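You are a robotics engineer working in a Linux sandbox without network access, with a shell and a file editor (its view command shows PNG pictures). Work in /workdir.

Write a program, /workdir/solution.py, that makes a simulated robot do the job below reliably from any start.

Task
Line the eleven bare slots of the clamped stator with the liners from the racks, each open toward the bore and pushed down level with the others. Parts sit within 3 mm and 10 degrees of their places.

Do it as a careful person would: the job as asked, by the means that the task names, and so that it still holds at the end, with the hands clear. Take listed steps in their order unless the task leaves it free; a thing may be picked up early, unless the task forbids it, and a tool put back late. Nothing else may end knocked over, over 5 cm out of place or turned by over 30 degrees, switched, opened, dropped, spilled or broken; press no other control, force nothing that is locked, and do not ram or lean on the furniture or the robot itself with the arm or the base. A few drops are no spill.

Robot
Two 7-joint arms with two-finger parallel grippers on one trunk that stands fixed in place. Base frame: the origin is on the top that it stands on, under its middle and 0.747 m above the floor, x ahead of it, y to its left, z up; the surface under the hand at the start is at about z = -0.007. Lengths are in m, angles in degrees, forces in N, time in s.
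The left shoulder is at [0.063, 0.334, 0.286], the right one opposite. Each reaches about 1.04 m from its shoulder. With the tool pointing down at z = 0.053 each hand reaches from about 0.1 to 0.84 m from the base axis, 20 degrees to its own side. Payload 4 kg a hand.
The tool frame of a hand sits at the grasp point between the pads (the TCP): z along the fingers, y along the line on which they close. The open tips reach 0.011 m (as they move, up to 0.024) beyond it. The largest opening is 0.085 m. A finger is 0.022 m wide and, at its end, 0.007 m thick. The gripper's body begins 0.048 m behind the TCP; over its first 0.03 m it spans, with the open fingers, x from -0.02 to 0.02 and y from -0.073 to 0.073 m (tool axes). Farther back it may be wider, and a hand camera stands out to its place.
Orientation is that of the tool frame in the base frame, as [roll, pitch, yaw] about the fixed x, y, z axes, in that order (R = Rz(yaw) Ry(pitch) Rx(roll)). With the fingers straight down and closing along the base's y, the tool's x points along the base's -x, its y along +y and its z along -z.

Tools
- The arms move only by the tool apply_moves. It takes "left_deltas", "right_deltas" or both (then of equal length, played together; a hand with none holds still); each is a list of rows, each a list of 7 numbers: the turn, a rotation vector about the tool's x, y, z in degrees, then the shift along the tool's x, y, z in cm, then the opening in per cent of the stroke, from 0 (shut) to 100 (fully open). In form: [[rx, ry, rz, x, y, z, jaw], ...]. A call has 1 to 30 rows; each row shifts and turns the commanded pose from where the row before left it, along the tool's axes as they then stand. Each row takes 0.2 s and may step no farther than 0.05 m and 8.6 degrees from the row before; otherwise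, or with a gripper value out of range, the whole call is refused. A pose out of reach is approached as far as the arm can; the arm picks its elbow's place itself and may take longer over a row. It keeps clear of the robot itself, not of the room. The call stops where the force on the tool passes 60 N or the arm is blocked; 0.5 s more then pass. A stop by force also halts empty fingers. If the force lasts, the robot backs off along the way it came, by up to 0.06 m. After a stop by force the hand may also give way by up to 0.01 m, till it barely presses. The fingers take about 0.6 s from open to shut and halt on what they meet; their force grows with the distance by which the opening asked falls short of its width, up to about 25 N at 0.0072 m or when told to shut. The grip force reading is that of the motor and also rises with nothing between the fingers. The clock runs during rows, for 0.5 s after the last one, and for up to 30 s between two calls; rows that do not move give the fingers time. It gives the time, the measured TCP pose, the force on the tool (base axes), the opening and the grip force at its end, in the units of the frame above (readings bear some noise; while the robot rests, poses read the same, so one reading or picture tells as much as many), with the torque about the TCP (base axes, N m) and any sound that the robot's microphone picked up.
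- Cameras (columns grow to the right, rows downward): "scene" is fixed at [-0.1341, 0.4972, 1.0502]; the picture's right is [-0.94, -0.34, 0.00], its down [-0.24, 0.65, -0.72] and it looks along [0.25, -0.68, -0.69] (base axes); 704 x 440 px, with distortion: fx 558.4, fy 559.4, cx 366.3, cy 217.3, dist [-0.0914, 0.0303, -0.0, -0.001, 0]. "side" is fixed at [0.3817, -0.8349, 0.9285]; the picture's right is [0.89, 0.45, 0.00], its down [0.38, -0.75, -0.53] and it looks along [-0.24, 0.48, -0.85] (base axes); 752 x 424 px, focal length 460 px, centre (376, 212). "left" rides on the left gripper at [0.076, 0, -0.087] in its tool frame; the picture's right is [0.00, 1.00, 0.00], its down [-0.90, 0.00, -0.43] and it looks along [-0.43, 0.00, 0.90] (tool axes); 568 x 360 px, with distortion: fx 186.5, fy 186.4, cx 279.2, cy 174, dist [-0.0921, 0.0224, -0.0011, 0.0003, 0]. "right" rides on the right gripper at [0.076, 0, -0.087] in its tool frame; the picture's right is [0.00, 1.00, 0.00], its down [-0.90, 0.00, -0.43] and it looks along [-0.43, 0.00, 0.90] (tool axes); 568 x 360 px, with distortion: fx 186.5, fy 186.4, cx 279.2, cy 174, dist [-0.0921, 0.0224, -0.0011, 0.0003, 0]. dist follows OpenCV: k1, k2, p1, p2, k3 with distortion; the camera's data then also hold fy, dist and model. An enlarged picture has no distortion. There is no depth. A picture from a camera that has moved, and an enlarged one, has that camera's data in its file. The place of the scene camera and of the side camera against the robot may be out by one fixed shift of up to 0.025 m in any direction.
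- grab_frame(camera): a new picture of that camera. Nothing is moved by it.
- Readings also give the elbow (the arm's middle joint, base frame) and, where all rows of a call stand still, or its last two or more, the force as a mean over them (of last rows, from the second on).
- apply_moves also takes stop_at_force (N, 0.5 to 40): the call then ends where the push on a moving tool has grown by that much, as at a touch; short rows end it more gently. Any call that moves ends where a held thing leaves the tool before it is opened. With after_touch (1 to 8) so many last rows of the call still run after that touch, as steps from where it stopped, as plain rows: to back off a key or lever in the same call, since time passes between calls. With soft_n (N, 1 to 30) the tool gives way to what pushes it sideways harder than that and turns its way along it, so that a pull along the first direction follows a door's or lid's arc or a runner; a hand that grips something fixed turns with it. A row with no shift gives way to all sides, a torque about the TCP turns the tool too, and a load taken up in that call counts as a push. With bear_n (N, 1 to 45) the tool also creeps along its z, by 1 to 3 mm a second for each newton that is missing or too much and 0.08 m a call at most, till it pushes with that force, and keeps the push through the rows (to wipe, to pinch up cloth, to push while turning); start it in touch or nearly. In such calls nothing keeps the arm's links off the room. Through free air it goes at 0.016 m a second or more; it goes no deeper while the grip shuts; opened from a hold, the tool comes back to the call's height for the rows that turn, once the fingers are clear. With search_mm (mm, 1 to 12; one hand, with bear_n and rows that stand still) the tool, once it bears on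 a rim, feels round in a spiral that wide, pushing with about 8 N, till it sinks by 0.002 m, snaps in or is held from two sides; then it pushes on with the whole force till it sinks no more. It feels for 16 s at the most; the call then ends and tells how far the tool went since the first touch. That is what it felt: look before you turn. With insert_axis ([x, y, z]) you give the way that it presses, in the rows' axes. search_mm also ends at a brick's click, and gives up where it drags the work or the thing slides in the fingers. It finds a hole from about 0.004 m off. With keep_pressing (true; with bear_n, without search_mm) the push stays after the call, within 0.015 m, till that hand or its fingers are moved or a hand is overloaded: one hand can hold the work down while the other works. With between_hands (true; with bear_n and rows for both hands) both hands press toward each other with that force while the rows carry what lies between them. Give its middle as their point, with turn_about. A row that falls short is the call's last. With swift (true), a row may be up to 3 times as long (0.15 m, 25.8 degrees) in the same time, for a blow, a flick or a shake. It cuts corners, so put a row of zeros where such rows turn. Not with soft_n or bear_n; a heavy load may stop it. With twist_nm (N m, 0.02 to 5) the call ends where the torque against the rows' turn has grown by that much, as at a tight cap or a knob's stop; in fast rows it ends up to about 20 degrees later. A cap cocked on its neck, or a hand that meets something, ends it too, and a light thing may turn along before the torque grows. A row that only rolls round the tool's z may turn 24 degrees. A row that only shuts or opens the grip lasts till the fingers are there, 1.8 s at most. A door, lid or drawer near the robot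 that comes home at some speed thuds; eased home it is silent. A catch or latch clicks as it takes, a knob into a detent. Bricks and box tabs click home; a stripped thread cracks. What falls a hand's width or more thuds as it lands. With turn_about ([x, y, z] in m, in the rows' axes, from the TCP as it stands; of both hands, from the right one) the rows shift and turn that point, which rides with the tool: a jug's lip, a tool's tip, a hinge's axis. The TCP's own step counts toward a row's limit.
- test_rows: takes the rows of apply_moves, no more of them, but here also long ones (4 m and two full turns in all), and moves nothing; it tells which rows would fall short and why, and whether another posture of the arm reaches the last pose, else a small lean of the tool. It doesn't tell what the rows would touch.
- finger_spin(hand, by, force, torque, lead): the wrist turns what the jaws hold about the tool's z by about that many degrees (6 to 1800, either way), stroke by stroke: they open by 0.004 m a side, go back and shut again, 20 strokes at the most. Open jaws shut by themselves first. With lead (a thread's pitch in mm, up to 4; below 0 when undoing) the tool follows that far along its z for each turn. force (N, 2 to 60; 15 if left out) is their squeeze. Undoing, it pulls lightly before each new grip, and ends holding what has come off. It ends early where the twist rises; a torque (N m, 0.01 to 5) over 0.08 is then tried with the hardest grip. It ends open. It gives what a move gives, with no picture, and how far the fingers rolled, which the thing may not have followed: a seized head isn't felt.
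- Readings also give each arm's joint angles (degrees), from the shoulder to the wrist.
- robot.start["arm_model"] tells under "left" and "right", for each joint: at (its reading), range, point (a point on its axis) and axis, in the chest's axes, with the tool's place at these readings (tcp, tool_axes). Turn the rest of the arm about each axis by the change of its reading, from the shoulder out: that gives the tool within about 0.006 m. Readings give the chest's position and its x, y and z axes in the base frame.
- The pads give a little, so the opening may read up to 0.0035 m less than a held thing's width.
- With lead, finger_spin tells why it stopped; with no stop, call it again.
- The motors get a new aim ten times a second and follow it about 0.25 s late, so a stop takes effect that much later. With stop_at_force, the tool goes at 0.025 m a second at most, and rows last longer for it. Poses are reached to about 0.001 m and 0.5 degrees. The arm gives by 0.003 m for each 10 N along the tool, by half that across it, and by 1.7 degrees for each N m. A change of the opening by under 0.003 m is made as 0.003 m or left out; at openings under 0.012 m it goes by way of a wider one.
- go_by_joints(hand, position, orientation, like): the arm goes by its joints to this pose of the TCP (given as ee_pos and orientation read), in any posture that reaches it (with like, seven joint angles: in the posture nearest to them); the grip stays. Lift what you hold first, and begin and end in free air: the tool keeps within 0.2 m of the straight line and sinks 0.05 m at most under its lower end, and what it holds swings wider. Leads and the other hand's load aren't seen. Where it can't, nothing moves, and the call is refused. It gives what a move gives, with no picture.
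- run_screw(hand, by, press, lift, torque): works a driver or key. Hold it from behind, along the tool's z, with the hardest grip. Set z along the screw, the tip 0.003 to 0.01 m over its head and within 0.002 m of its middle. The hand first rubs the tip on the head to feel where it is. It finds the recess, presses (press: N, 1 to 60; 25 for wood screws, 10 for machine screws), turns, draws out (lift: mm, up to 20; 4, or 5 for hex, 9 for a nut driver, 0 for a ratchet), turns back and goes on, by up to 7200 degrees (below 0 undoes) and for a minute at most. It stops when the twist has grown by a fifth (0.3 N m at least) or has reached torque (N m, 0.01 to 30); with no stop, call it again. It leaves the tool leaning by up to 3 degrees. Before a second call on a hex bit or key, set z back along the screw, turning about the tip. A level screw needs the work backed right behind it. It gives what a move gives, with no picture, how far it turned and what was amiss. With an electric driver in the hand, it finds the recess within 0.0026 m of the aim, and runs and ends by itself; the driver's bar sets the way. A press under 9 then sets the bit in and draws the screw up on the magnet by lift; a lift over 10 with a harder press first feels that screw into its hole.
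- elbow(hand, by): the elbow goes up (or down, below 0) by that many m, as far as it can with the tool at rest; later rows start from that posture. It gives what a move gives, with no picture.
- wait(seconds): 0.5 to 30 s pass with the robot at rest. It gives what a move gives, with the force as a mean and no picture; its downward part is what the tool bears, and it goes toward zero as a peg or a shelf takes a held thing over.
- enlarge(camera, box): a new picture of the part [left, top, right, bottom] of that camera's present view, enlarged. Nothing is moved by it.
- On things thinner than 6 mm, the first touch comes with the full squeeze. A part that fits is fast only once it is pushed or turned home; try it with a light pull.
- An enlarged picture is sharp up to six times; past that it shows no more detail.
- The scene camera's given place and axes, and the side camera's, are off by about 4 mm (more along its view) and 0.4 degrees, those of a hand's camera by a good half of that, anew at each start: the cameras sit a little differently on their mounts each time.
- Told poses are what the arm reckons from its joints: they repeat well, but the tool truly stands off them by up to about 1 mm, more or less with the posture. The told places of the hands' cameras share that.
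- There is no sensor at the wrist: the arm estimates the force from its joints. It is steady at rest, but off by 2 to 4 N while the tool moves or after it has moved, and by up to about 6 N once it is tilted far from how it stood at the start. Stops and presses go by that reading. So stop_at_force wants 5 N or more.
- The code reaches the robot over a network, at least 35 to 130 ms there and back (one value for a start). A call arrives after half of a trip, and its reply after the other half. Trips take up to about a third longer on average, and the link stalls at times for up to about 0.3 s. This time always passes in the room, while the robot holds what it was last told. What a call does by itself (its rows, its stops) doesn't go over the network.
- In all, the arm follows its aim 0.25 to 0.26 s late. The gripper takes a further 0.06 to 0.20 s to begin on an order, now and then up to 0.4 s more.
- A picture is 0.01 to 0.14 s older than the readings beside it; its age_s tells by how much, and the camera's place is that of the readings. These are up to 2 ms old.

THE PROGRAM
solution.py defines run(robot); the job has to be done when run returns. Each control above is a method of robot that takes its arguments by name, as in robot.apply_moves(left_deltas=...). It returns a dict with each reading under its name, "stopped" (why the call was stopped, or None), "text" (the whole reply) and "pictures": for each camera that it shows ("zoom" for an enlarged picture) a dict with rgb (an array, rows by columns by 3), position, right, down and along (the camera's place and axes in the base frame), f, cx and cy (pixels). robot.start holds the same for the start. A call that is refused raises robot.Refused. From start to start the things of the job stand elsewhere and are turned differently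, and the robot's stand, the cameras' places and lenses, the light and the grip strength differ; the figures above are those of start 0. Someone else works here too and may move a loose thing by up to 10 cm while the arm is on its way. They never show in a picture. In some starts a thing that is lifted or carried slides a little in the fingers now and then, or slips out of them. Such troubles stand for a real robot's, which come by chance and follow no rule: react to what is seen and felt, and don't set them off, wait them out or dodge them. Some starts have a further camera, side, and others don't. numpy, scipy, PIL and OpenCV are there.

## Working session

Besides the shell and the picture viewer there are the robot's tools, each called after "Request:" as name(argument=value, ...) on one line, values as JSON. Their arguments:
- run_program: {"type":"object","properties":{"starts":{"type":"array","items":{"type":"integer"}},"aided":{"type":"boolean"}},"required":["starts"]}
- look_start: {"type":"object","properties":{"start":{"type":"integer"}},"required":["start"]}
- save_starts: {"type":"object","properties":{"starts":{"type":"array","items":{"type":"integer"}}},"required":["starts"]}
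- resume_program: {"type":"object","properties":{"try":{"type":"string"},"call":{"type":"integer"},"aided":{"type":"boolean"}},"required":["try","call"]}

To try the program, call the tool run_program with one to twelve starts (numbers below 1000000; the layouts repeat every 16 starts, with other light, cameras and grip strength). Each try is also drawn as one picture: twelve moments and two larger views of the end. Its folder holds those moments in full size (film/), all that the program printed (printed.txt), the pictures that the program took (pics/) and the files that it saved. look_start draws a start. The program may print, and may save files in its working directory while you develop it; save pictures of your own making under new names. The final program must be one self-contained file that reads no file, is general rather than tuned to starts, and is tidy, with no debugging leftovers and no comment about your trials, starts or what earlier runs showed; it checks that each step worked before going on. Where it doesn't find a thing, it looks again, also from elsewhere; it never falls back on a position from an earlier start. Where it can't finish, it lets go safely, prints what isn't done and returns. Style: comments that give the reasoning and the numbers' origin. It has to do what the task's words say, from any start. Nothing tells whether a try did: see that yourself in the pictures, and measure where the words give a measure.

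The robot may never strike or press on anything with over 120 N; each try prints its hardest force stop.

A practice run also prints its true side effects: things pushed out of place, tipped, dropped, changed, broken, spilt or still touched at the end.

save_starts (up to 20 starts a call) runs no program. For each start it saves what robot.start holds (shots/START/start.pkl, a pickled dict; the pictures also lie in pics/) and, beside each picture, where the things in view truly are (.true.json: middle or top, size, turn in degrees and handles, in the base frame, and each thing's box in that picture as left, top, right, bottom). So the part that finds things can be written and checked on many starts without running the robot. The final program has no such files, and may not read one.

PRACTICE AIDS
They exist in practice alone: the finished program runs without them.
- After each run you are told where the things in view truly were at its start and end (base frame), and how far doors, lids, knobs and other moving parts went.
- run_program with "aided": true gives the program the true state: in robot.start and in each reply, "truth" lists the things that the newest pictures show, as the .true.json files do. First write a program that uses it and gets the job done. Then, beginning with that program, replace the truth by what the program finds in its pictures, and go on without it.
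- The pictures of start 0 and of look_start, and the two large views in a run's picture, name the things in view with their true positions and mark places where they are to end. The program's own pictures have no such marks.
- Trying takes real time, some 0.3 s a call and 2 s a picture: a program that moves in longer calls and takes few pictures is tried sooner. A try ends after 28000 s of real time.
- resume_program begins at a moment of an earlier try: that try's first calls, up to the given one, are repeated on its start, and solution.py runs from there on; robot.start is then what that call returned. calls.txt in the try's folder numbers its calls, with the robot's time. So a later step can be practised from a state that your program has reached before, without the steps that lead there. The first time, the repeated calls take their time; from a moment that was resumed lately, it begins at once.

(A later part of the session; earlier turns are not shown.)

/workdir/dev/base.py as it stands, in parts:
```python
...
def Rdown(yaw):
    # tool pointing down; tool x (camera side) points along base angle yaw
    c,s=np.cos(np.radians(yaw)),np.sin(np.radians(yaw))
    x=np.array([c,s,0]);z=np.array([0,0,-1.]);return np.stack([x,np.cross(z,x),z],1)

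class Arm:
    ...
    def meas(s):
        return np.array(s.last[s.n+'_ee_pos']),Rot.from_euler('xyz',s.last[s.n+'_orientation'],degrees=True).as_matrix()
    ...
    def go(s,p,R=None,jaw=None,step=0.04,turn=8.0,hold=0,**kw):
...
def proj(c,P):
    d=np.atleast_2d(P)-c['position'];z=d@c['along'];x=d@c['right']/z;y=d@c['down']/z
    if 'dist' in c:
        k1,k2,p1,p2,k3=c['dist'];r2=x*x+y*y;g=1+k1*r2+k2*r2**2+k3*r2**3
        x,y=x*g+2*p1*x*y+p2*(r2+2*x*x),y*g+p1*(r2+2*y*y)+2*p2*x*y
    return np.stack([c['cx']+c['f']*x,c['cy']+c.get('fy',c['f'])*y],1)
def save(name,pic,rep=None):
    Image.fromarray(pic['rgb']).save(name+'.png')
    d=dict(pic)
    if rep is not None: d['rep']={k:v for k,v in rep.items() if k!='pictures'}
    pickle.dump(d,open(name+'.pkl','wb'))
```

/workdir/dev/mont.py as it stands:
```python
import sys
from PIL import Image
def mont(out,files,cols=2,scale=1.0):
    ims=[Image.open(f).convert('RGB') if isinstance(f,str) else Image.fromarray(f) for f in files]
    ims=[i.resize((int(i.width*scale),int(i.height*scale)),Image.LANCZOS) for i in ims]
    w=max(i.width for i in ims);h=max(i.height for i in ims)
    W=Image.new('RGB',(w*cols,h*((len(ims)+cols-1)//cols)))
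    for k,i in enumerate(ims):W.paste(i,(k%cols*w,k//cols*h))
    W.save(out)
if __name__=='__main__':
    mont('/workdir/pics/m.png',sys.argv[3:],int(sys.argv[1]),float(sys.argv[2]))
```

View /workdir/pics/m1.png

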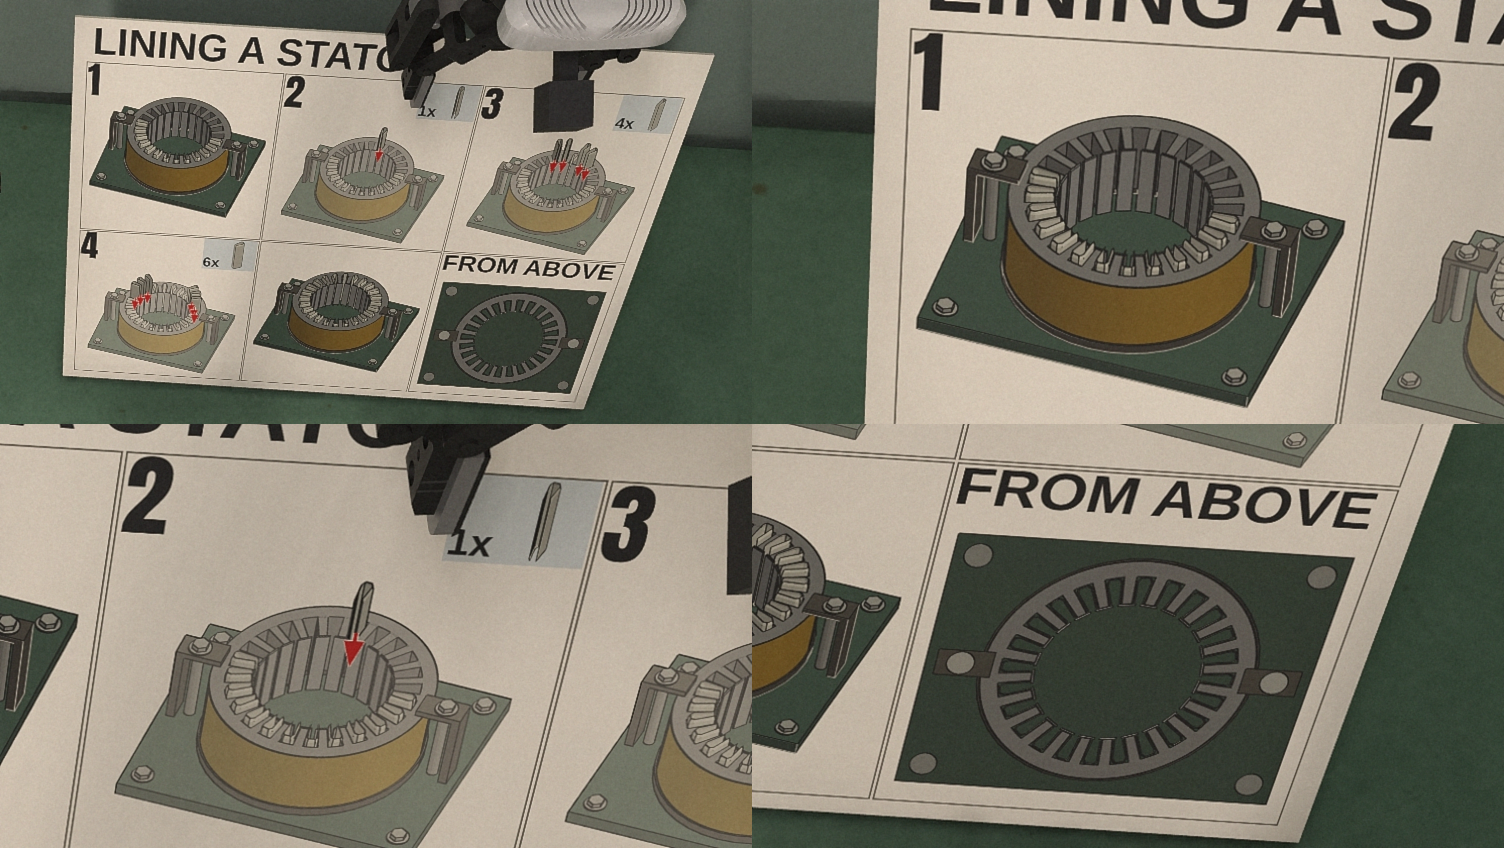

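View /workdir/pics/m.png

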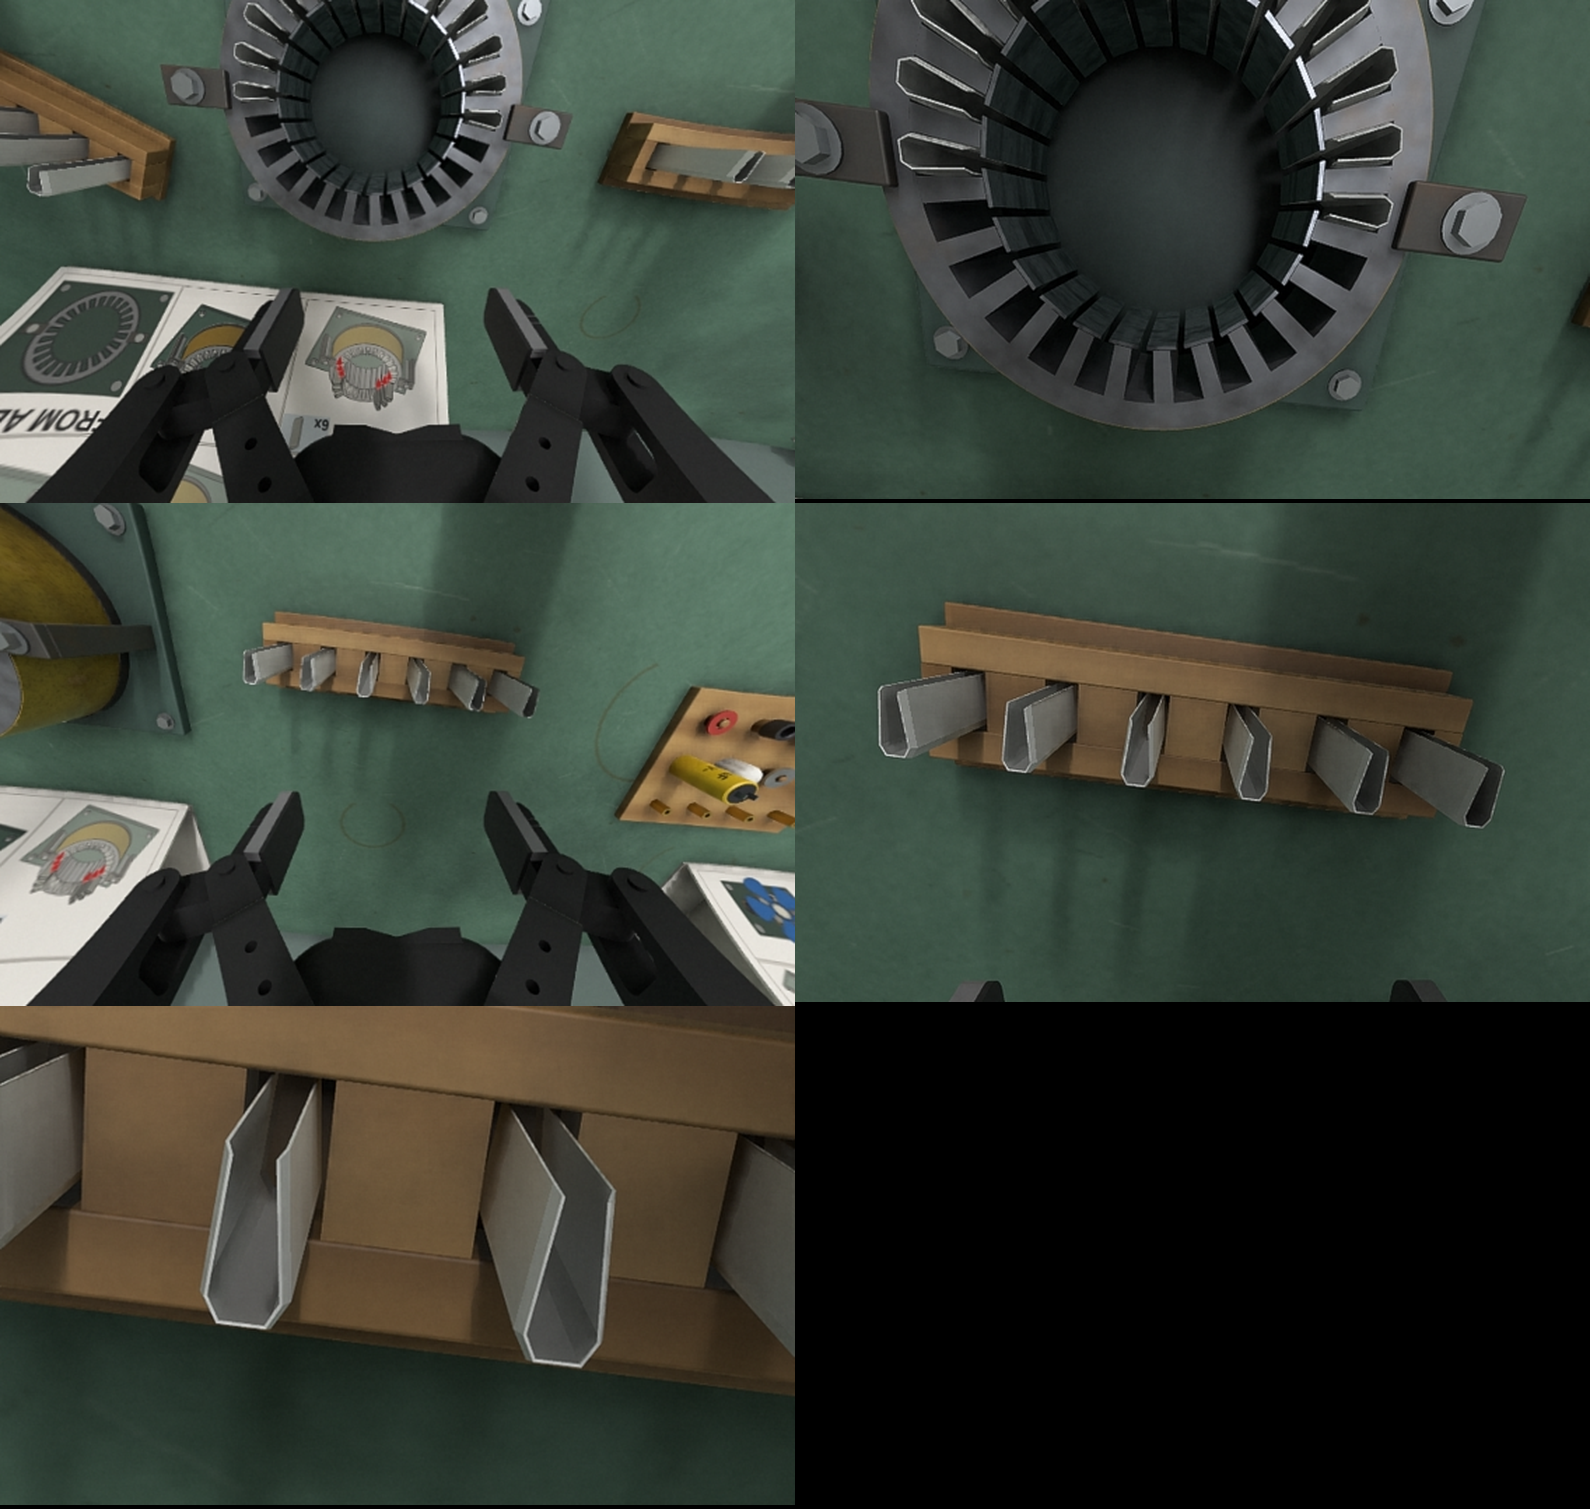

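```bash
cd /workdir && cat >> dev/base.py <<'EOF'
def handcam(robot,arm):
    s=robot.start;c=s['pictures'][arm.n]
    R0=Rot.from_euler('xyz',s[arm.n+'_orientation'],degrees=True).as_matrix();p0=np.array(s[arm.n+'_ee_pos'])
    p,R=arm.meas();M=R@R0.T;o=dict(c)
    o['position']=p+M@(c['position']-p0)
    for k in('right','down','along'):o[k]=M@c[k]
    return o
def zoom_at(robot,arm,P,name=None,margin=3):
    c=handcam(robot,arm);uv=proj(c,P)
    lo=np.maximum(uv.min(0)-margin,0);hi=np.minimum(uv.max(0)+margin,[568,360])
    box=[int(lo[0]),int(lo[1]),int(hi[0]),int(hi[1])]
    r=robot.enlarge(camera=arm.n,box=box);z=r['pictures']['zoom']
    print('zoom',name,box,z['f'],z['cx'],z['cy'],z['rgb'].shape)
    if name:save(name,z,arm.last)
    return z
def cube(c,h):
    return np.array([[c[0]+i*h[0],c[1]+j*h[1],c[2]+k*h[2]] for i in(-1,1) for j in(-1,1) for k in(-1,1)])
def ring(c,r):
    a=np.linspace(0,2*np.pi,24);return np.stack([c[0]+r*np.cos(a),c[1]+r*np.sin(a),c[2]+0*a],1)
EOF
cat dev/base.py > solution.py; cat >> solution.py <<'EOF'
def run(robot):
    L=Arm(robot,'left');Rr=Arm(robot,'right')
    S=np.array([0.23,-0.055,0.075])
    def camat(yaw,h,off=0.0):
        R=Rdown(yaw);return S+np.array([0,0,h])-R@np.array([0.076-off,0,-0.087]),R
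    L.go([0.30,-0.05,0.25],Rdown(180))
    for i,(yaw,h,off) in enumerate([(180,0.2,0.02),(180,0.14,0.04),(130,0.14,0.04),(230,0.14,0.04),(180,0.13,0.09)]):
        p,R=camat(yaw,h,off);L.go(p,R,hold=3)
        zoom_at(robot,L,ring(S,0.082),f's{i}')
    p,R=camat(180,0.13,-0.045);L.go(p,R,hold=3)
    zoom_at(robot,L,cube(S+[0.055,-0.005,0],[0.015,0.02,0]),'slot')
    p,R=camat(180,0.13,0.06);L.go(p,R,hold=3)
    zoom_at(robot,L,cube(S+[-0.055,0.005,0],[0.015,0.02,0]),'lined')
    P=np.array([0.2445,0.156,0.081])
    R=Rdown(173)
    L.go(P+[0,0,0.05],R,jaw=30,hold=3)
    save('pre',robot.grab_frame(camera='left')['pictures']['left'],L.last)
    zoom_at(robot,L,cube(P+[0,0,0.02],[0.02,0.02,0.03]),'prez')
    L.go(P+[0,0,0.0],R,jaw=30,hold=3,step=0.01)
    zoom_at(robot,L,cube(P+[0,0,-0.02],[0.015,0.02,0.03]),'at')
    L.go(P+[0,0,0.0],R,jaw=0,hold=5,step=0.01)
    zoom_at(robot,L,cube(P+[0,0,-0.02],[0.015,0.02,0.03]),'shut')
    r=L.go(P+[0,0,0.1],R,hold=3,step=0.01)
    zoom_at(robot,L,cube(L.p+[0,0,-0.04],[0.015,0.02,0.04]),'held')
    print([t for t in robot.grab_frame(camera='left')['truth'] if t['centre'][2]>0.1])
    L.go([0.27,0.0,0.25],Rdown(180),hold=3)
    # the other hand looks at it from the side
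    Rl=Rot.from_euler('x',55,degrees=True).as_matrix()@Rdown(270)
    Rr.go([0.3,-0.27,0.32],Rdown(180))
    Rr.go([0.3,-0.2,0.32],Rdown(270))
    Rr.go([0.29,-0.09,0.26],Rl,hold=3)
    save('r',robot.grab_frame(camera='right')['pictures']['right'],Rr.last)
    zoom_at(robot,Rr,cube(L.p+[0,0,-0.035],[0.015,0.01,0.045]),'side1')
    zoom_at(robot,Rr,cube(L.p+[0,0,-0.065],[0.015,0.01,0.015]),'side2')
    L.go(L.p,Rdown(130),hold=3)
    zoom_at(robot,Rr,cube(L.p+[0,0,-0.065],[0.015,0.01,0.015]),'side3')
EOF
```

```text
(no output)
```

Request:
run_program(starts=[4], aided=true)

```text
start 4: the program ran to its end; ended at 44 s after 34 calls; force stops 0; side effects: ls liner5 is still touched; picture: runs/004_start4/film.png
truly, at the start (base frame, m): short slot liner middle [0.265, 0.315, 0.043], turned -97.0 degrees; short slot liner middle [0.261, 0.283, 0.043], turned -97.0 degrees; short slot liner middle [0.257, 0.251, 0.043], turned -97.0 degrees; short slot liner middle [0.253, 0.22, 0.043], turned -97.0 degrees; short slot liner middle [0.249, 0.188, 0.043], turned -97.0 degrees; short slot liner middle [0.244, 0.156, 0.043], turned -97.0 degrees; short slot liner middle [0.251, -0.264, 0.043], turned -120.0 degrees; short slot liner middle [0.235, -0.292, 0.043], turned -120.0 degrees; short slot liner middle [0.219, -0.319, 0.043], turned -120.0 degrees; short slot liner middle [0.203, -0.347, 0.043], turned -120.0 degrees; short slot liner middle [0.187, -0.374, 0.043], turned -120.0 degrees; lining leaflet middle [0.477, -0.215, 0.13], turned -96.0 degrees; short liner rack middle [0.219, -0.319, 0.012], turned -120.0 degrees; long liner rack middle [0.255, 0.235, 0.012], turned -97.0 degrees
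truly, at the end (base frame, m): short slot liner middle [0.265, 0.315, 0.043], turned -97.0 degrees; short slot liner middle [0.261, 0.283, 0.043], turned -97.0 degrees; short slot liner middle [0.257, 0.251, 0.043], turned -97.0 degrees; short slot liner middle [0.253, 0.22, 0.043], turned -97.0 degrees; short slot liner middle [0.249, 0.188, 0.043], turned -97.0 degrees; short slot liner middle [0.27, -0.001, 0.212], turned -141.0 degrees; short slot liner middle [0.251, -0.264, 0.043], turned -120.0 degrees; short slot liner middle [0.235, -0.292, 0.043], turned -120.0 degrees; short slot liner middle [0.219, -0.319, 0.043], turned -120.0 degrees; short slot liner middle [0.203, -0.347, 0.043], turned -120.0 degrees; short slot liner middle [0.187, -0.374, 0.043], turned -120.0 degrees; lining leaflet middle [0.477, -0.215, 0.13], turned -96.0 degrees; long liner rack middle [0.255, 0.235, 0.012], turned -97.0 degrees; short liner rack middle [0.219, -0.319, 0.012], turned -120.0 degrees
 0.246 -0.055  0.118] err mm [0.2 0.5 0.4] rot [-0.  -0.1 -0.1] F [0.6, -0.2, 0.7] w 0.0852 0.0 stop None q [47.7, 31.9, -23.5, 105.4, 17.1, 46.1, 99.9]
zoom lined [250, 68, 319, 122] 1168.6 249.6 685.6 (357, 568, 3)
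left t 22.5 go [0.2445 0.156  0.131 ] err mm [-0.5  0.5  0.7] rot [-0.  -0.1 -0.3] F [0.4, -1.4, 0.8] w 0.0256 0.0 stop None q [17.5, 12.4, -29.6, 134.5, 10.7, 35.1, 131.4]
zoom prez [234, 154, 313, 254] 652.8 304.5 70.3 (357, 568, 3)
left t 25.0 go [0.2445 0.156  0.081 ] err mm [-0.9  0.   0.6] rot [-0.  -0.1 -0.2] F [0.0, -1.1, 0.7] w 0.0256 0.0 stop None q [25.0, 21.0, -22.8, 138.8, 21.0, 23.0, 120.9]
zoom at [234, 164, 316, 261] 669.8 299.7 35.9 (357, 568, 3)
left t 27.3 go [0.2445 0.156  0.081 ] err mm [-0.9  0.   0.6] rot [-0.  -0.1 -0.3] F [0.1, -1.2, 0.7] w 0.0092 39.7 stop None q [25.0, 21.0, -22.8, 138.8, 21.0, 23.0, 120.9]
zoom shut [234, 164, 316, 261] 669.8 299.7 35.9 (357, 568, 3)
left t 30.6 go [0.2445 0.156  0.181 ] err mm [-0.3  0.2  0.3] rot [-0.  -0.1 -0.3] F [-0.2, 0.2, 0.9] w 0.0092 39.8 stop None q [11.8, 4.9, -33.1, 129.1, 3.7, 46.8, 139.4]
zoom held [236, 151, 313, 249] 667.3 301.3 82.9 (357, 568, 3)
[{'name': 'short slot liner', 'centre': [0.245, 0.156, 0.143], 'size': [0.009, 0.018, 0.076], 'yaw': -98.0, 'tilt': 0, 'foot_top_z': [0.105, 0.181]}, {'name': 'lining leaflet', 'centre': [0.477, -0.215, 0.13], 'size': [0.42, 0.193, 0.265], 'yaw': -96.0, 'tilt': 0, 'foot_top_z': [-0.003, 0.263]}]
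left t 33.0 go [0.27 0.   0.25] err mm [-0.3  0.1  0.5] rot [-0.1  0.1  0.1] F [0.7, -0.5, 1.0] w 0.0092 40.0 stop None q [31.9, 17.9, -33.3, 99.4, 10.6, 66.1, 111.7]
right t 34.8 go [ 0.3  -0.27  0.32] err mm [-0.1 -0.2 -0.3] rot [ 0.  -0.2  0.1] F [0.0, -1.4, 0.0] w 0.0852 0.1 stop None q [-28.6, -9.3, -34.7, 110.7, -5.4, 76.8, 175.3]
right t 38.8 go [ 0.3  -0.2   0.32] err mm [-0.5  0.4  0. ] rot [ 0.2  0.1 -0. ] F [0.4, 0.2, 0.9] w 0.0852 0.1 stop None q [146.1, -50.6, 53.5, 109.7, 39.7, 102.8, 174.8]
right t 41.4 go [ 0.29 -0.09  0.26] err mm [-0.1 -0.4 -0.1] rot [-0.11  0.1  -0.29] F [-0.4, -0.2, 1.1] w 0.0852 0.1 stop None q [141.3, -93.0, 40.6, 139.9, 68.7, 70.1, 160.8]
zoom side1 [280, 131, 315, 220] 742.5 210.3 172.3 (357, 568, 3)
zoom side2 [280, 131, 314, 168] 1787.8 111.9 415.0 (357, 568, 3)
left t 44.4 go [0.27 0.   0.25] err mm [-0.5  0.2  0.2] rot [ 0.1 -0.  -0.2] F [-0.3, 0.1, 0.7] w 0.0092 40.2 stop None q [23.7, 20.3, -45.2, 99.4, 15.5, 66.7, 156.5]
zoom side3 [280, 131, 314, 168] 1787.8 111.9 415.0 (357, 568, 3)
```

```bash
cd /workdir/runs/004_start4; head -14 printed.txt; python3 ../../dev/mont.py 3 1.1 s0.png s1.png s2.png s3.png slot.png lined.png; cp /workdir/pics/m.png /workdir/pics/m1.png;  python3 ../../dev/mont.py 3 1.1 pre.png prez.png at.png shut.png held.png r.png side1.png side2.png side3.png
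```

```text
left t 2.5 go [ 0.3  -0.05  0.25] err mm [ 0.6 -0.2  0. ] rot [-0.  -0.   0.1] F [1.4, 0.0, 1.0] w 0.0852 0.1 stop None q [39.8, 24.4, -26.0, 89.0, 11.2, 69.2, 112.3]
left t 4.1 go [ 0.286 -0.055  0.188] err mm [0.3 0.3 0.1] rot [-0.  -0.   0.1] F [0.7, -0.4, 1.1] w 0.0852 0.1 stop None q [42.0, 28.0, -25.5, 96.2, 13.7, 59.0, 108.1]
zoom s0 [195, 11, 359, 182] 362.4 288.8 341.4 (357, 568, 3)
left t 6.5 go [ 0.266 -0.055  0.128] err mm [ 0.4  0.6 -0.6] rot [-0.1 -0.   0.1] F [1.1, -0.9, 0.6] w 0.0852 0.1 stop None q [46.2, 31.8, -22.5, 103.0, 15.6, 48.4, 104.0]
zoom s1 [168, 14, 384, 228] 289.7 289.6 269.7 (357, 568, 3)
left t 9.2 go [ 0.2531 -0.0826  0.128 ] err mm [-0.3  0.2  0.2] rot [-0.   0.  -0.1] F [-0.2, -0.1, 1.1] w 0.0852 0.1 stop None q [41.2, 37.0, -36.5, 98.9, 26.6, 53.1, 141.4]
zoom s2 [170, 15, 385, 228] 291.4 287.1 269.3 (357, 568, 3)
left t 13.1 go [ 0.2531 -0.0274  0.128 ] err mm [-0.1  0.1 -0.5] rot [-0.   0.1  0.1] F [0.6, -0.4, 0.5] w 0.0852 0.0 stop None q [53.5, 27.1, -10.9, 109.1, 6.9, 44.4, 62.0]
zoom s3 [169, 14, 385, 229] 288.5 287.9 268.5 (357, 568, 3)
left t 15.8 go [ 0.216 -0.055  0.118] err mm [ 0.1  0.1 -0. ] rot [ 0.  -0.  -0.1] F [0.4, 0.3, 0.6] w 0.0852 0.1 stop None q [51.5, 30.7, -23.0, 107.8, 16.5, 44.8, 96.4]
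zoom s4 [177, 99, 377, 271] 369.4 288.8 154.5 (357, 568, 3)
left t 18.1 go [ 0.351 -0.055  0.118] err mm [ 0.   0.7 -0. ] rot [ 0.  -0.  -0.1] F [0.9, 0.4, 0.3] w 0.0852 0.0 stop None q [38.6, 37.4, -22.2, 94.4, 17.1, 51.5, 112.5]
zoom slot [234, 77, 303, 129] 1222.3 356.5 653.9 (357, 568, 3)
left t 20.0 go [ 0.246 -0.055  0.118] err mm [0.2 0.5 0.4] rot [-0.  -0.1 -0.1] F [0.6, -0.2, 0.7] w 0.0852 0.0 stop None q [47.7, 31.9, -23.5, 105.4, 17.1, 46.1, 99.9]
```

View /workdir/pics/m1.png

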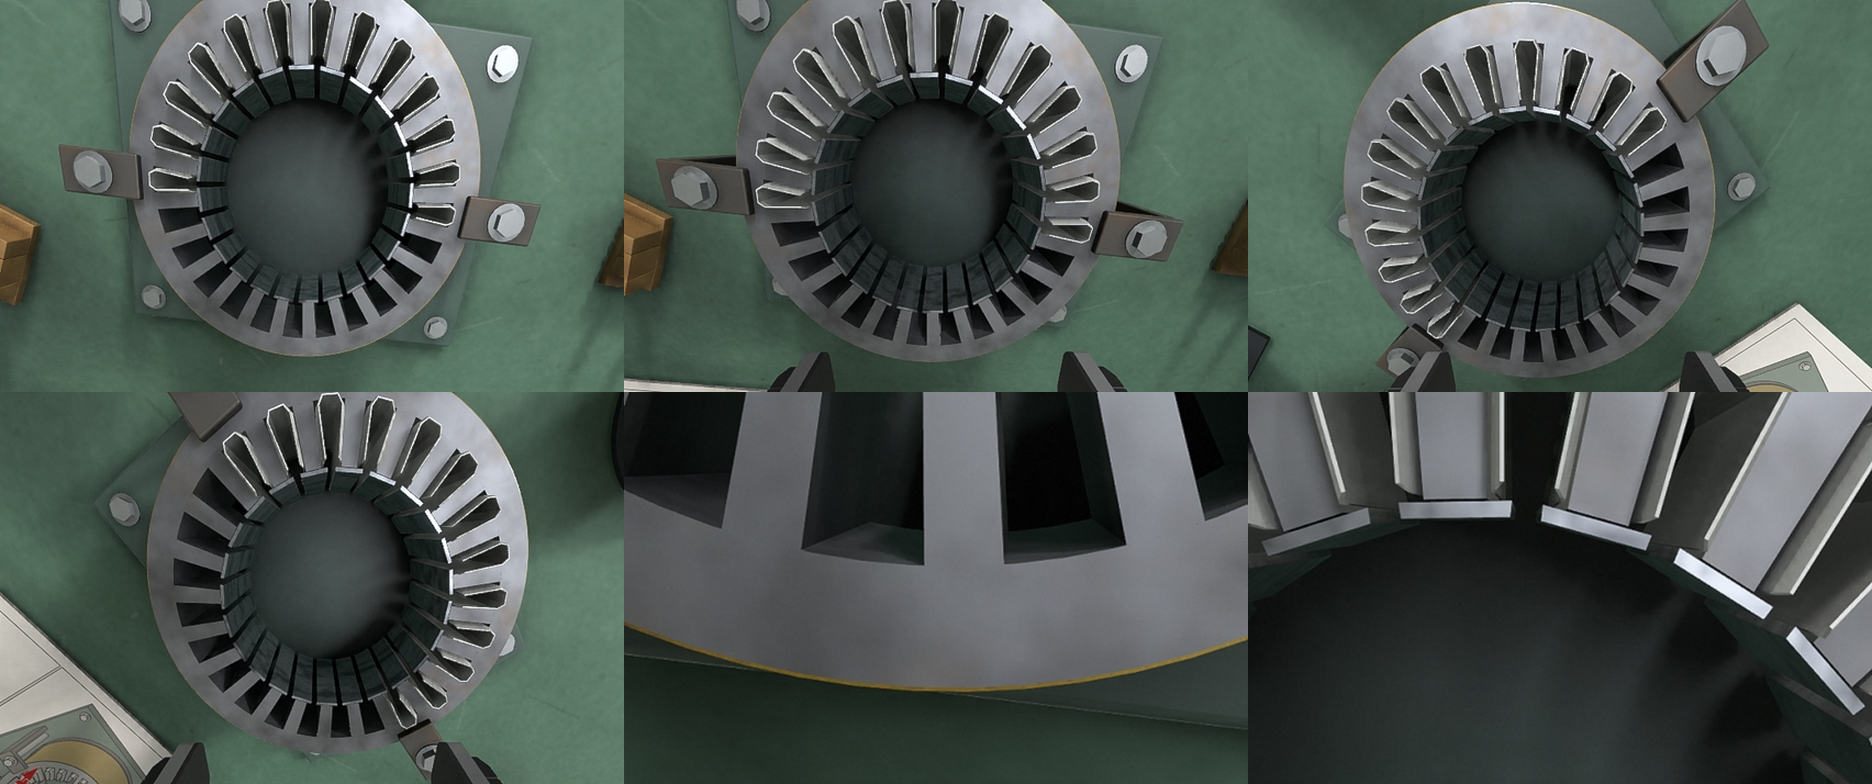

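View /workdir/pics/m.png

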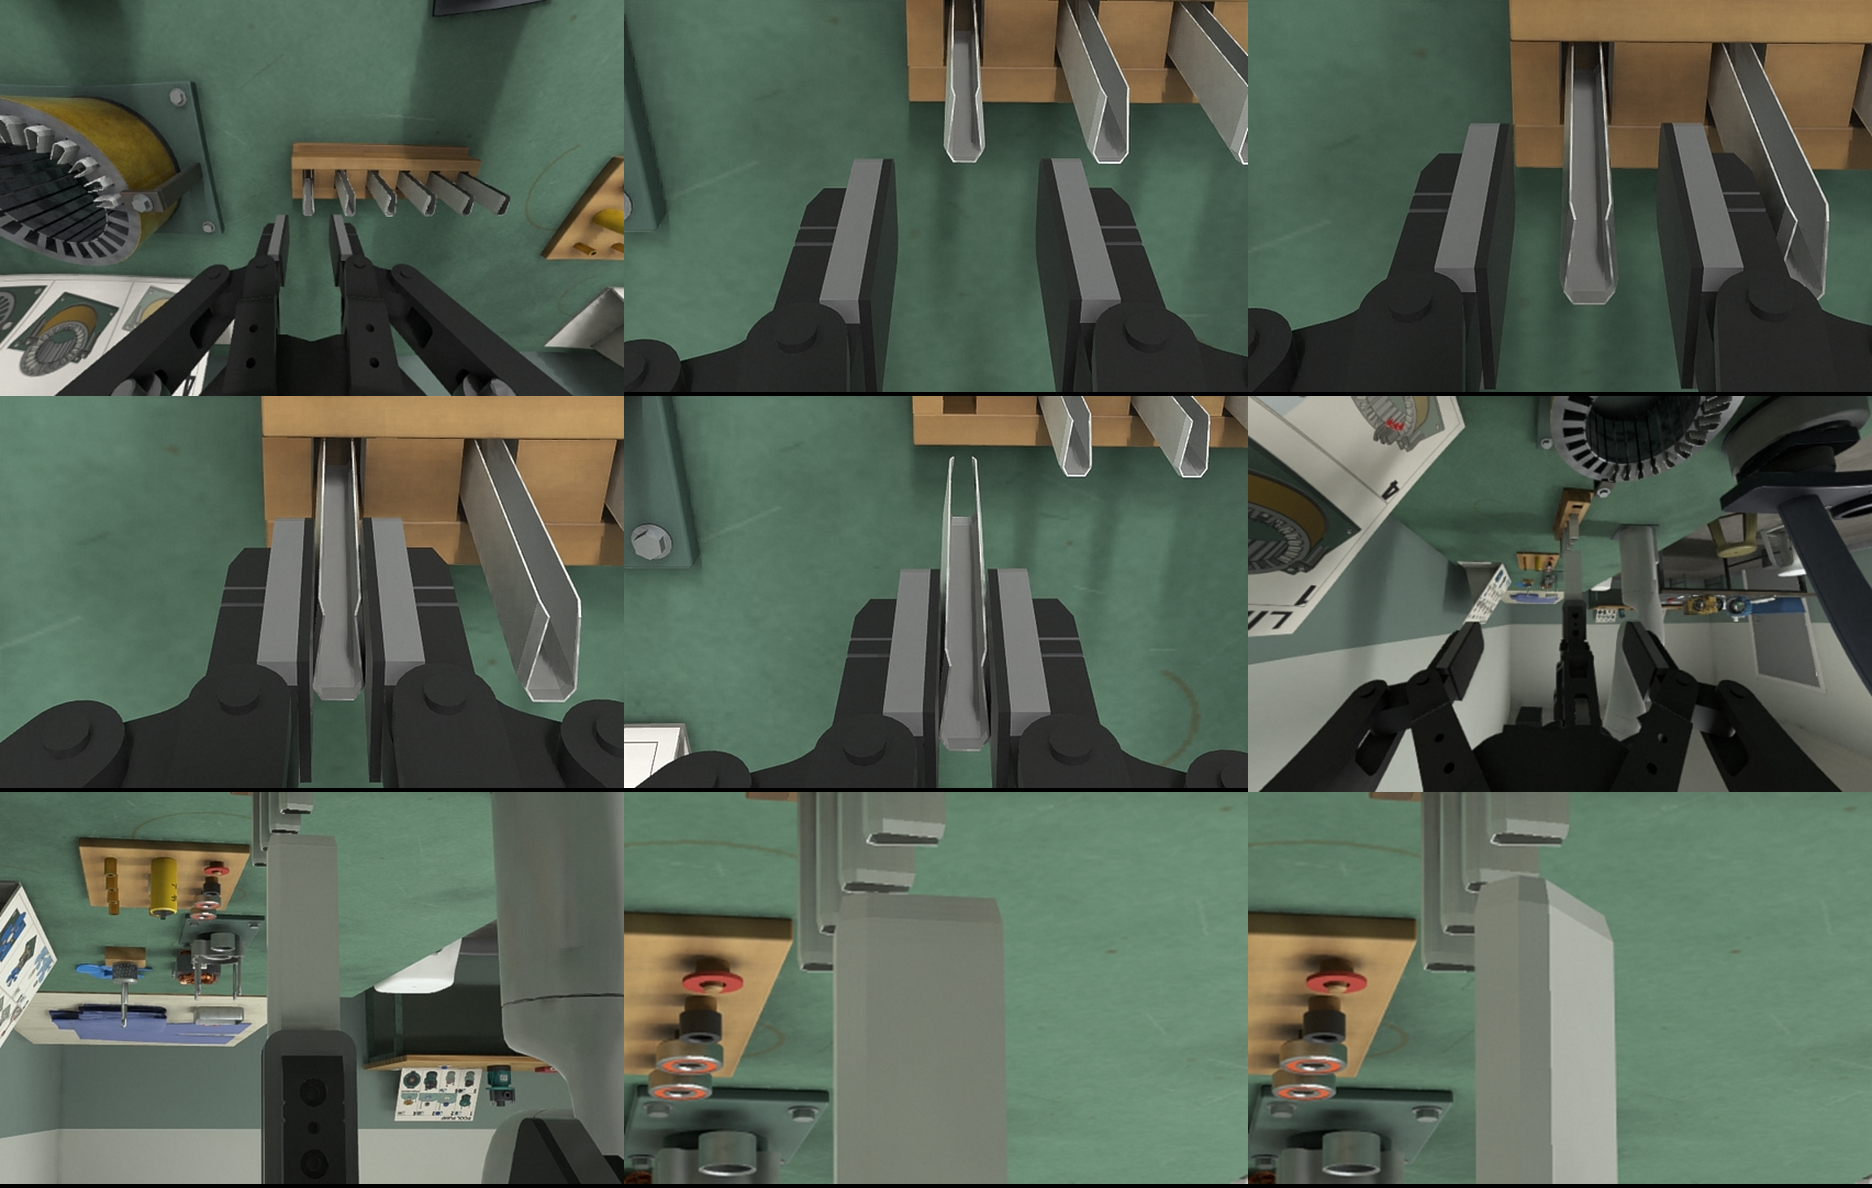

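```bash
cd /workdir && cat > dev/t1.py <<'EOF'
import sys;sys.path.insert(0,'dev')
from base import *
from mont import mont
def rect(c,ctr,half,res,z,yaw=0):
    n=int(2*half/res);g=(np.arange(n)-(n-1)/2)*res
    X,Y=np.meshgrid(g,-g)
    cs,sn=np.cos(np.radians(yaw)),np.sin(np.radians(yaw))
    P=np.stack([ctr[0]+cs*X.ravel()-sn*Y.ravel(),ctr[1]+sn*X.ravel()+cs*Y.ravel(),np.full(n*n,z)],1)
    uv=proj(c,P).astype(np.float32).reshape(n,n,2)-0.5
    return cv2.remap(c['rgb'],uv[...,0],uv[...,1],cv2.INTER_CUBIC)
if __name__=='__main__':
    ims=[]
    for n in ['s0','s1','s2','s3','s4','slot']:
        c=pickle.load(open(f'runs/004_start4/{n}.pkl','rb'))
        im=rect(c,[0.218,-0.05],0.1,0.0003125,0.075)
        for r in (45,65,75): cv2.circle(im,(320,320),int(r/0.3125),(255,0,0),1)
        ims.append(im)
    mont('pics/m.png',ims,3)
EOF
python3 dev/t1.py
```

```text
(no output)
```

View /workdir/pics/m.png

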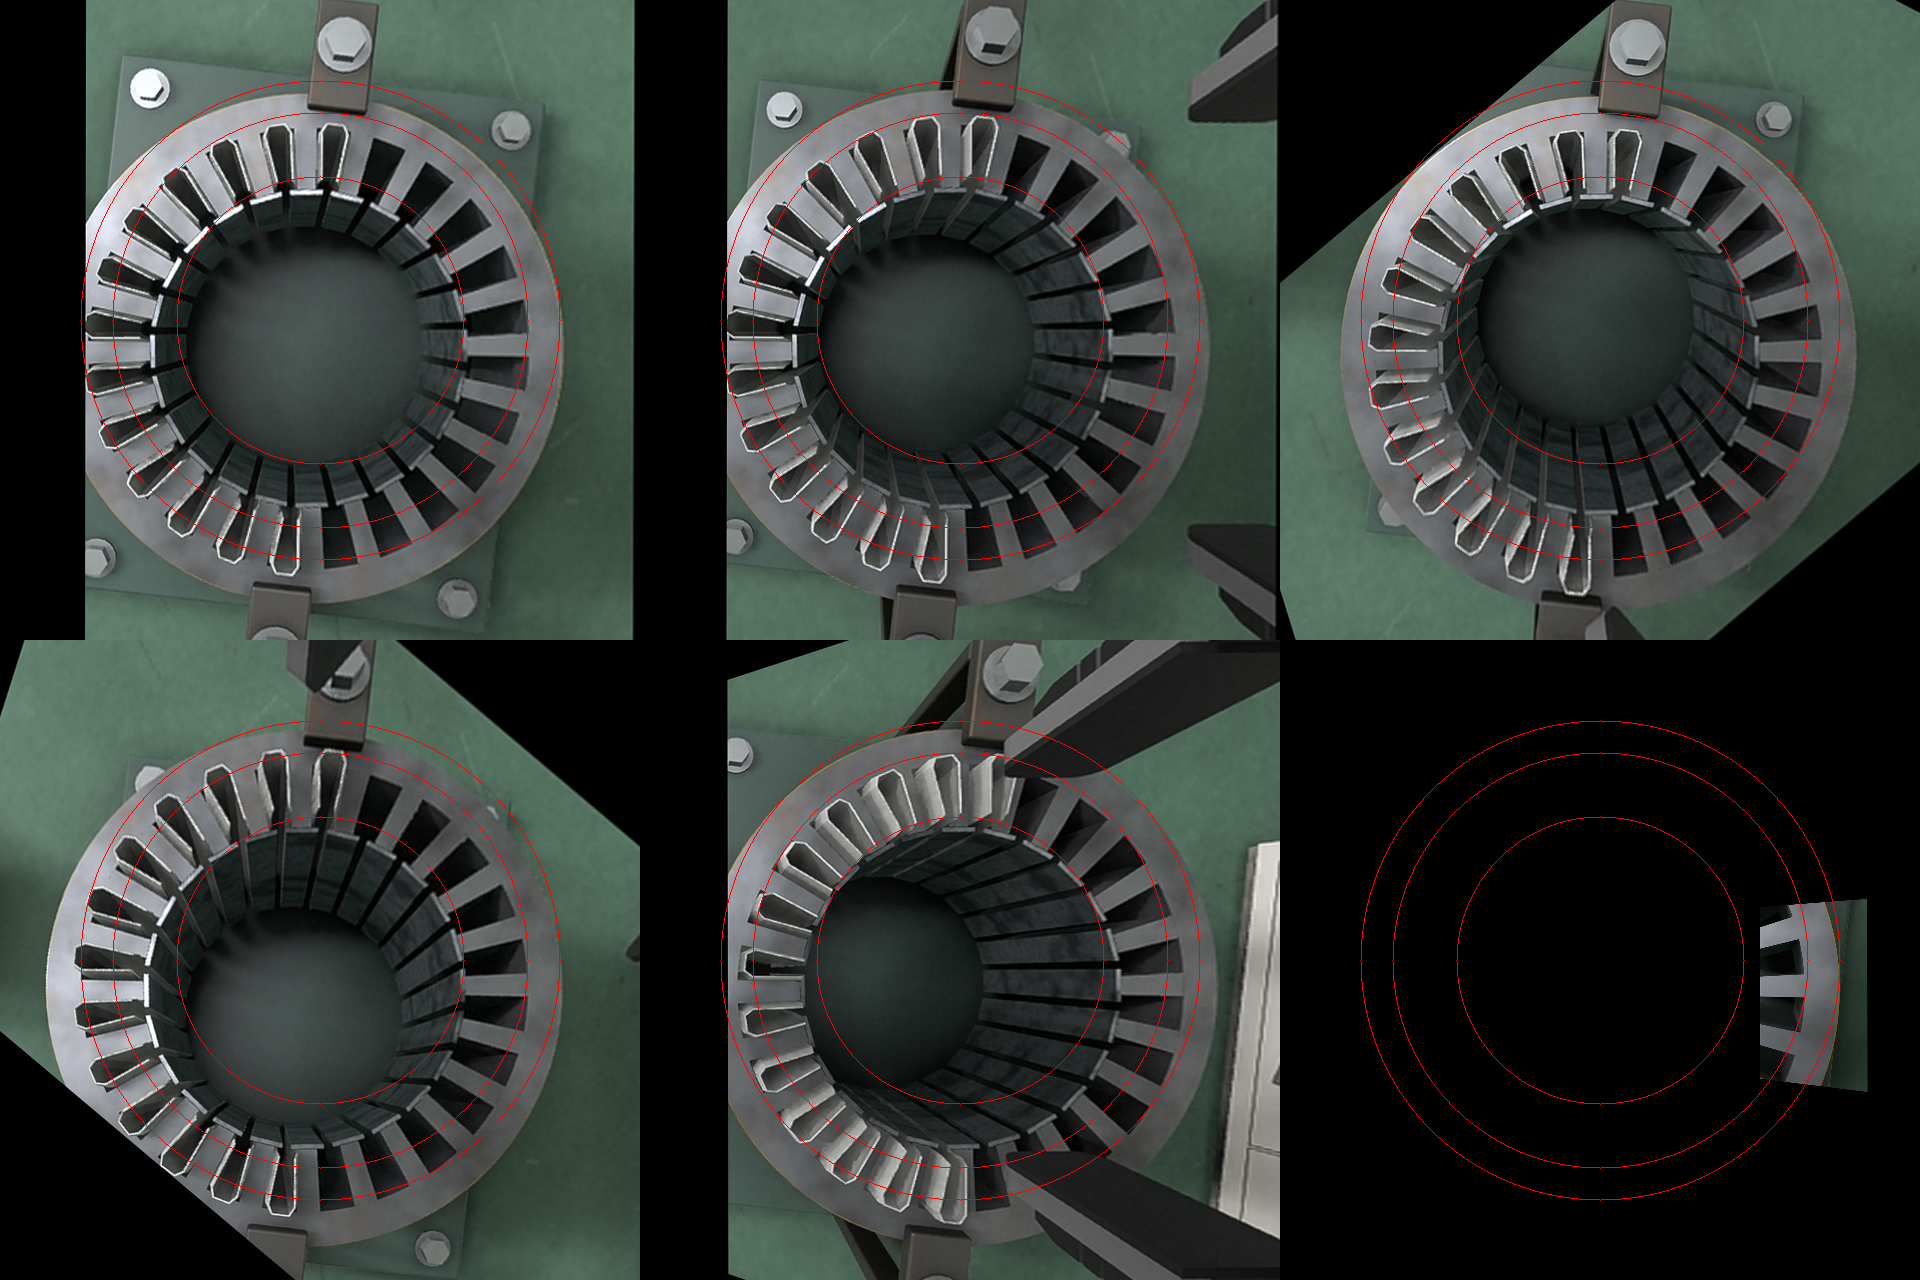

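```bash
cd /workdir && cat > dev/t2.py <<'EOF'
import sys;sys.path.insert(0,'dev')
from base import *
from mont import mont
from t1 import rect
from scipy.optimize import least_squares
from scipy.ndimage import map_coordinates,gaussian_filter
def toolpose(c,h='left'):
    return np.array(c['rep'][h+'_ee_pos']),Rot.from_euler('xyz',c['rep'][h+'_orientation'],degrees=True).as_matrix()
def fix(c,he):
    M=np.stack([c['right'],c['down'],c['along']],1);o=dict(c)
    o['position']=c['position']+M@he[:3]*1e-3;M=M@Rot.from_rotvec(np.radians(he[3:6])).as_matrix()
    o['right'],o['down'],o['along']=M.T
    if len(he)>6:o['f']=c['f']*(1+he[6]/100)
    return o
def model(g):
    Ro,rb,tw,ri=g;P=[];N=[];K=[]
    for a in np.radians(np.arange(0,360,2.)):
        if abs(np.cos(a))<0.25:continue
        u=np.array([np.cos(a),np.sin(a)]);P.append(u*Ro);N.append(-u);K.append(0)
    for k in range(-5,6):
        for da in np.linspace(-3,3,5):
            a=np.radians(15*k+da);u=np.array([np.cos(a),np.sin(a)]);P.append(u*rb);N.append(u);K.append(1)
        for s in(-1,1):
            a=np.radians(15*k+7.5*s);u=np.array([np.cos(a),np.sin(a)]);v=np.array([-u[1],u[0]])
            for r in np.linspace(54,67,7):P.append(u*r-s*v*tw/2);N.append(s*v);K.append(2)
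        for t in(-3,0,3):P.append(u*ri+v*t);N.append(u);K.append(3)
    return np.c_[P,np.zeros(len(P))]*1e-3,np.c_[N,np.zeros(len(P))],np.array(K)
def search(gray,uv,n,w):
    t=np.arange(-w,w+.01,0.5);q=uv[:,None]+t[None,:,None]*n[:,None]-0.5
    f=lambda o:map_coordinates(gray,[q[...,1]+o*n[:,1:2],q[...,0]+o*n[:,0:1]],order=1,cval=np.nan)
    d=f(1)-f(-1);ok=np.isfinite(d).all(1);d=np.nan_to_num(d);i=np.clip(d.argmax(1),1,len(t)-2);r=np.arange(len(d))
    a,b,c=d[r,i-1],d[r,i],d[r,i+1];s=t[i]+0.5*np.clip(0.5*(a-c)/np.minimum(a-2*b+c,-1e-6),-1,1)
    return uv+s[:,None]*n,ok&(b>8)
if __name__=='__main__':
    cs=[pickle.load(open(f'runs/004_start4/{n}.pkl','rb')) for n in ['s0','s1','s2','s3','s4','slot']]+[pickle.load(open('runs/003_start4/topz.pkl','rb'))]
    for c in cs[:-1]:
        p,R=toolpose(c);print(R.T@(c['position']-p),R.T@c['along'],R.T@c['right'])
    x=np.r_[214,-58,75,-6.3,80,70,7,50,np.zeros(7)]
    def world(x):
        P,N,K=model(x[4:8]);R=Rot.from_euler('z',x[3],degrees=True).as_matrix();return P@R.T+x[:3]*1e-3,N@R.T,K
    for w in (3,2,1.5,1,0.8):
        P,N,K=world(x);obs=[]
        for c in cs:
            cc=fix(c,x[8:]);uv=proj(cc,P);T=np.cross(N,[0,0,1]);t=proj(cc,P+T*1e-4)-uv;n=np.c_[-t[:,1],t[:,0]];n/=np.linalg.norm(n,axis=1)[:,None]
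            n*=np.sign(((proj(cc,P+N*1e-4)-uv)*n).sum(1))[:,None]
            g=gaussian_filter(c['rgb'][...,0].astype(float),0.7)
            q,ok=search(g,uv,n,w*c['f']/150);obs.append((q,n,ok))
        def res(x):
            P,N,K=world(x)
            return np.concatenate([(((proj(fix(c,x[8:]),P)-q)*n).sum(1)*300/max(300,c['f']))[ok] for c,(q,n,ok) in zip(cs,obs)]+[x[8:11]/2,x[11:14]/0.2,x[14:]/0.01])
        r=least_squares(res,x,loss='cauchy',f_scale=0.3);x=r.x;print(np.round(x,2),np.median(abs(r.fun)))
    ims=[]
    for c in cs[:6]:
        im=rect(fix(c,x[8:]),x[:2]*1e-3+0.06*np.array([np.cos(np.radians(x[3])),np.sin(np.radians(x[3]))]),0.025,0.05/640,x[2]*1e-3,x[3])
        for p in model(x[4:8])[0]:cv2.circle(im,(int(320+(p[0]-0.06)*12800),int(320-p[1]*12800)),1,(255,0,0),-1)
        ims.append(im)
    mont('pics/m.png',ims,3)
    np.save('dev/x4.npy',x)
EOF
python3 dev/t2.py
```

```text
[ 0.0769018   0.00096578 -0.0881    ] [-4.29999171e-01  8.50491045e-04  9.02800000e-01] [-2.54668588e-04  1.00000197e+00 -1.00000000e-03]
[ 0.0769018   0.00111954 -0.08809818] [-4.29698996e-01 -6.26065667e-04  9.03000283e-01] [-5.54668131e-04  1.00000324e+00  4.45334694e-04]
[ 0.0765475   0.00131524 -0.0878    ] [-4.29698926e-01  2.88615678e-04  9.03000000e-01] [ 3.54011073e-04  1.00000866e+00 -2.00000000e-04]
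[ 0.07698292  0.00119287 -0.08796577] [-4.30373404e-01  7.82274283e-04  9.02750232e-01] [-0.00113258  1.00001268 -0.00140198]
[ 0.07709796  0.00123456 -0.0877    ] [-4.30900914e-01  1.47936636e-04  9.02400000e-01] [-4.53309551e-05  1.00000144e+00 -2.00000000e-04]
[ 0.07689849  0.00093421 -0.0878    ] [-4.30601439e-01  4.48459778e-04  9.02600000e-01] [ 1.54668740e-04  1.00000179e+00 -5.00000000e-04]
[ 2.1519e+02 -6.1330e+01  8.0970e+01 -6.8200e+00  7.7360e+01  6.6900e+01
  6.4000e+00  4.6680e+01 -2.6700e+00 -1.5000e-01 -3.0000e-02 -2.7000e-01
 -8.0000e-02  2.2000e-01  0.0000e+00] 0.20593761483236267
[ 2.1524e+02 -6.1440e+01  8.0970e+01 -6.8200e+00  7.7320e+01  6.6850e+01
  6.5400e+00  4.6620e+01 -2.7300e+00 -2.3000e-01  6.0000e-02 -3.0000e-01
 -8.0000e-02  2.0000e-01  0.0000e+00] 0.18008507579335103
[ 2.1524e+02 -6.1430e+01  8.1000e+01 -6.8200e+00  7.7310e+01  6.6850e+01
  6.5400e+00  4.6610e+01 -2.7400e+00 -2.3000e-01  4.0000e-02 -3.0000e-01
 -8.0000e-02  2.0000e-01  0.0000e+00] 0.1762575949102529
[ 2.1523e+02 -6.1430e+01  8.0980e+01 -6.8200e+00  7.7310e+01  6.6850e+01
  6.5400e+00  4.6610e+01 -2.7300e+00 -2.4000e-01  5.0000e-02 -3.0000e-01
 -8.0000e-02  2.0000e-01  0.0000e+00] 0.1764134240671347
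[ 2.1524e+02 -6.1440e+01  8.0970e+01 -6.8100e+00  7.7310e+01  6.6850e+01
  6.5400e+00  4.6610e+01 -2.7300e+00 -2.4000e-01  6.0000e-02 -3.0000e-01
 -9.0000e-02  2.0000e-01  0.0000e+00] 0.17490483616936303
```

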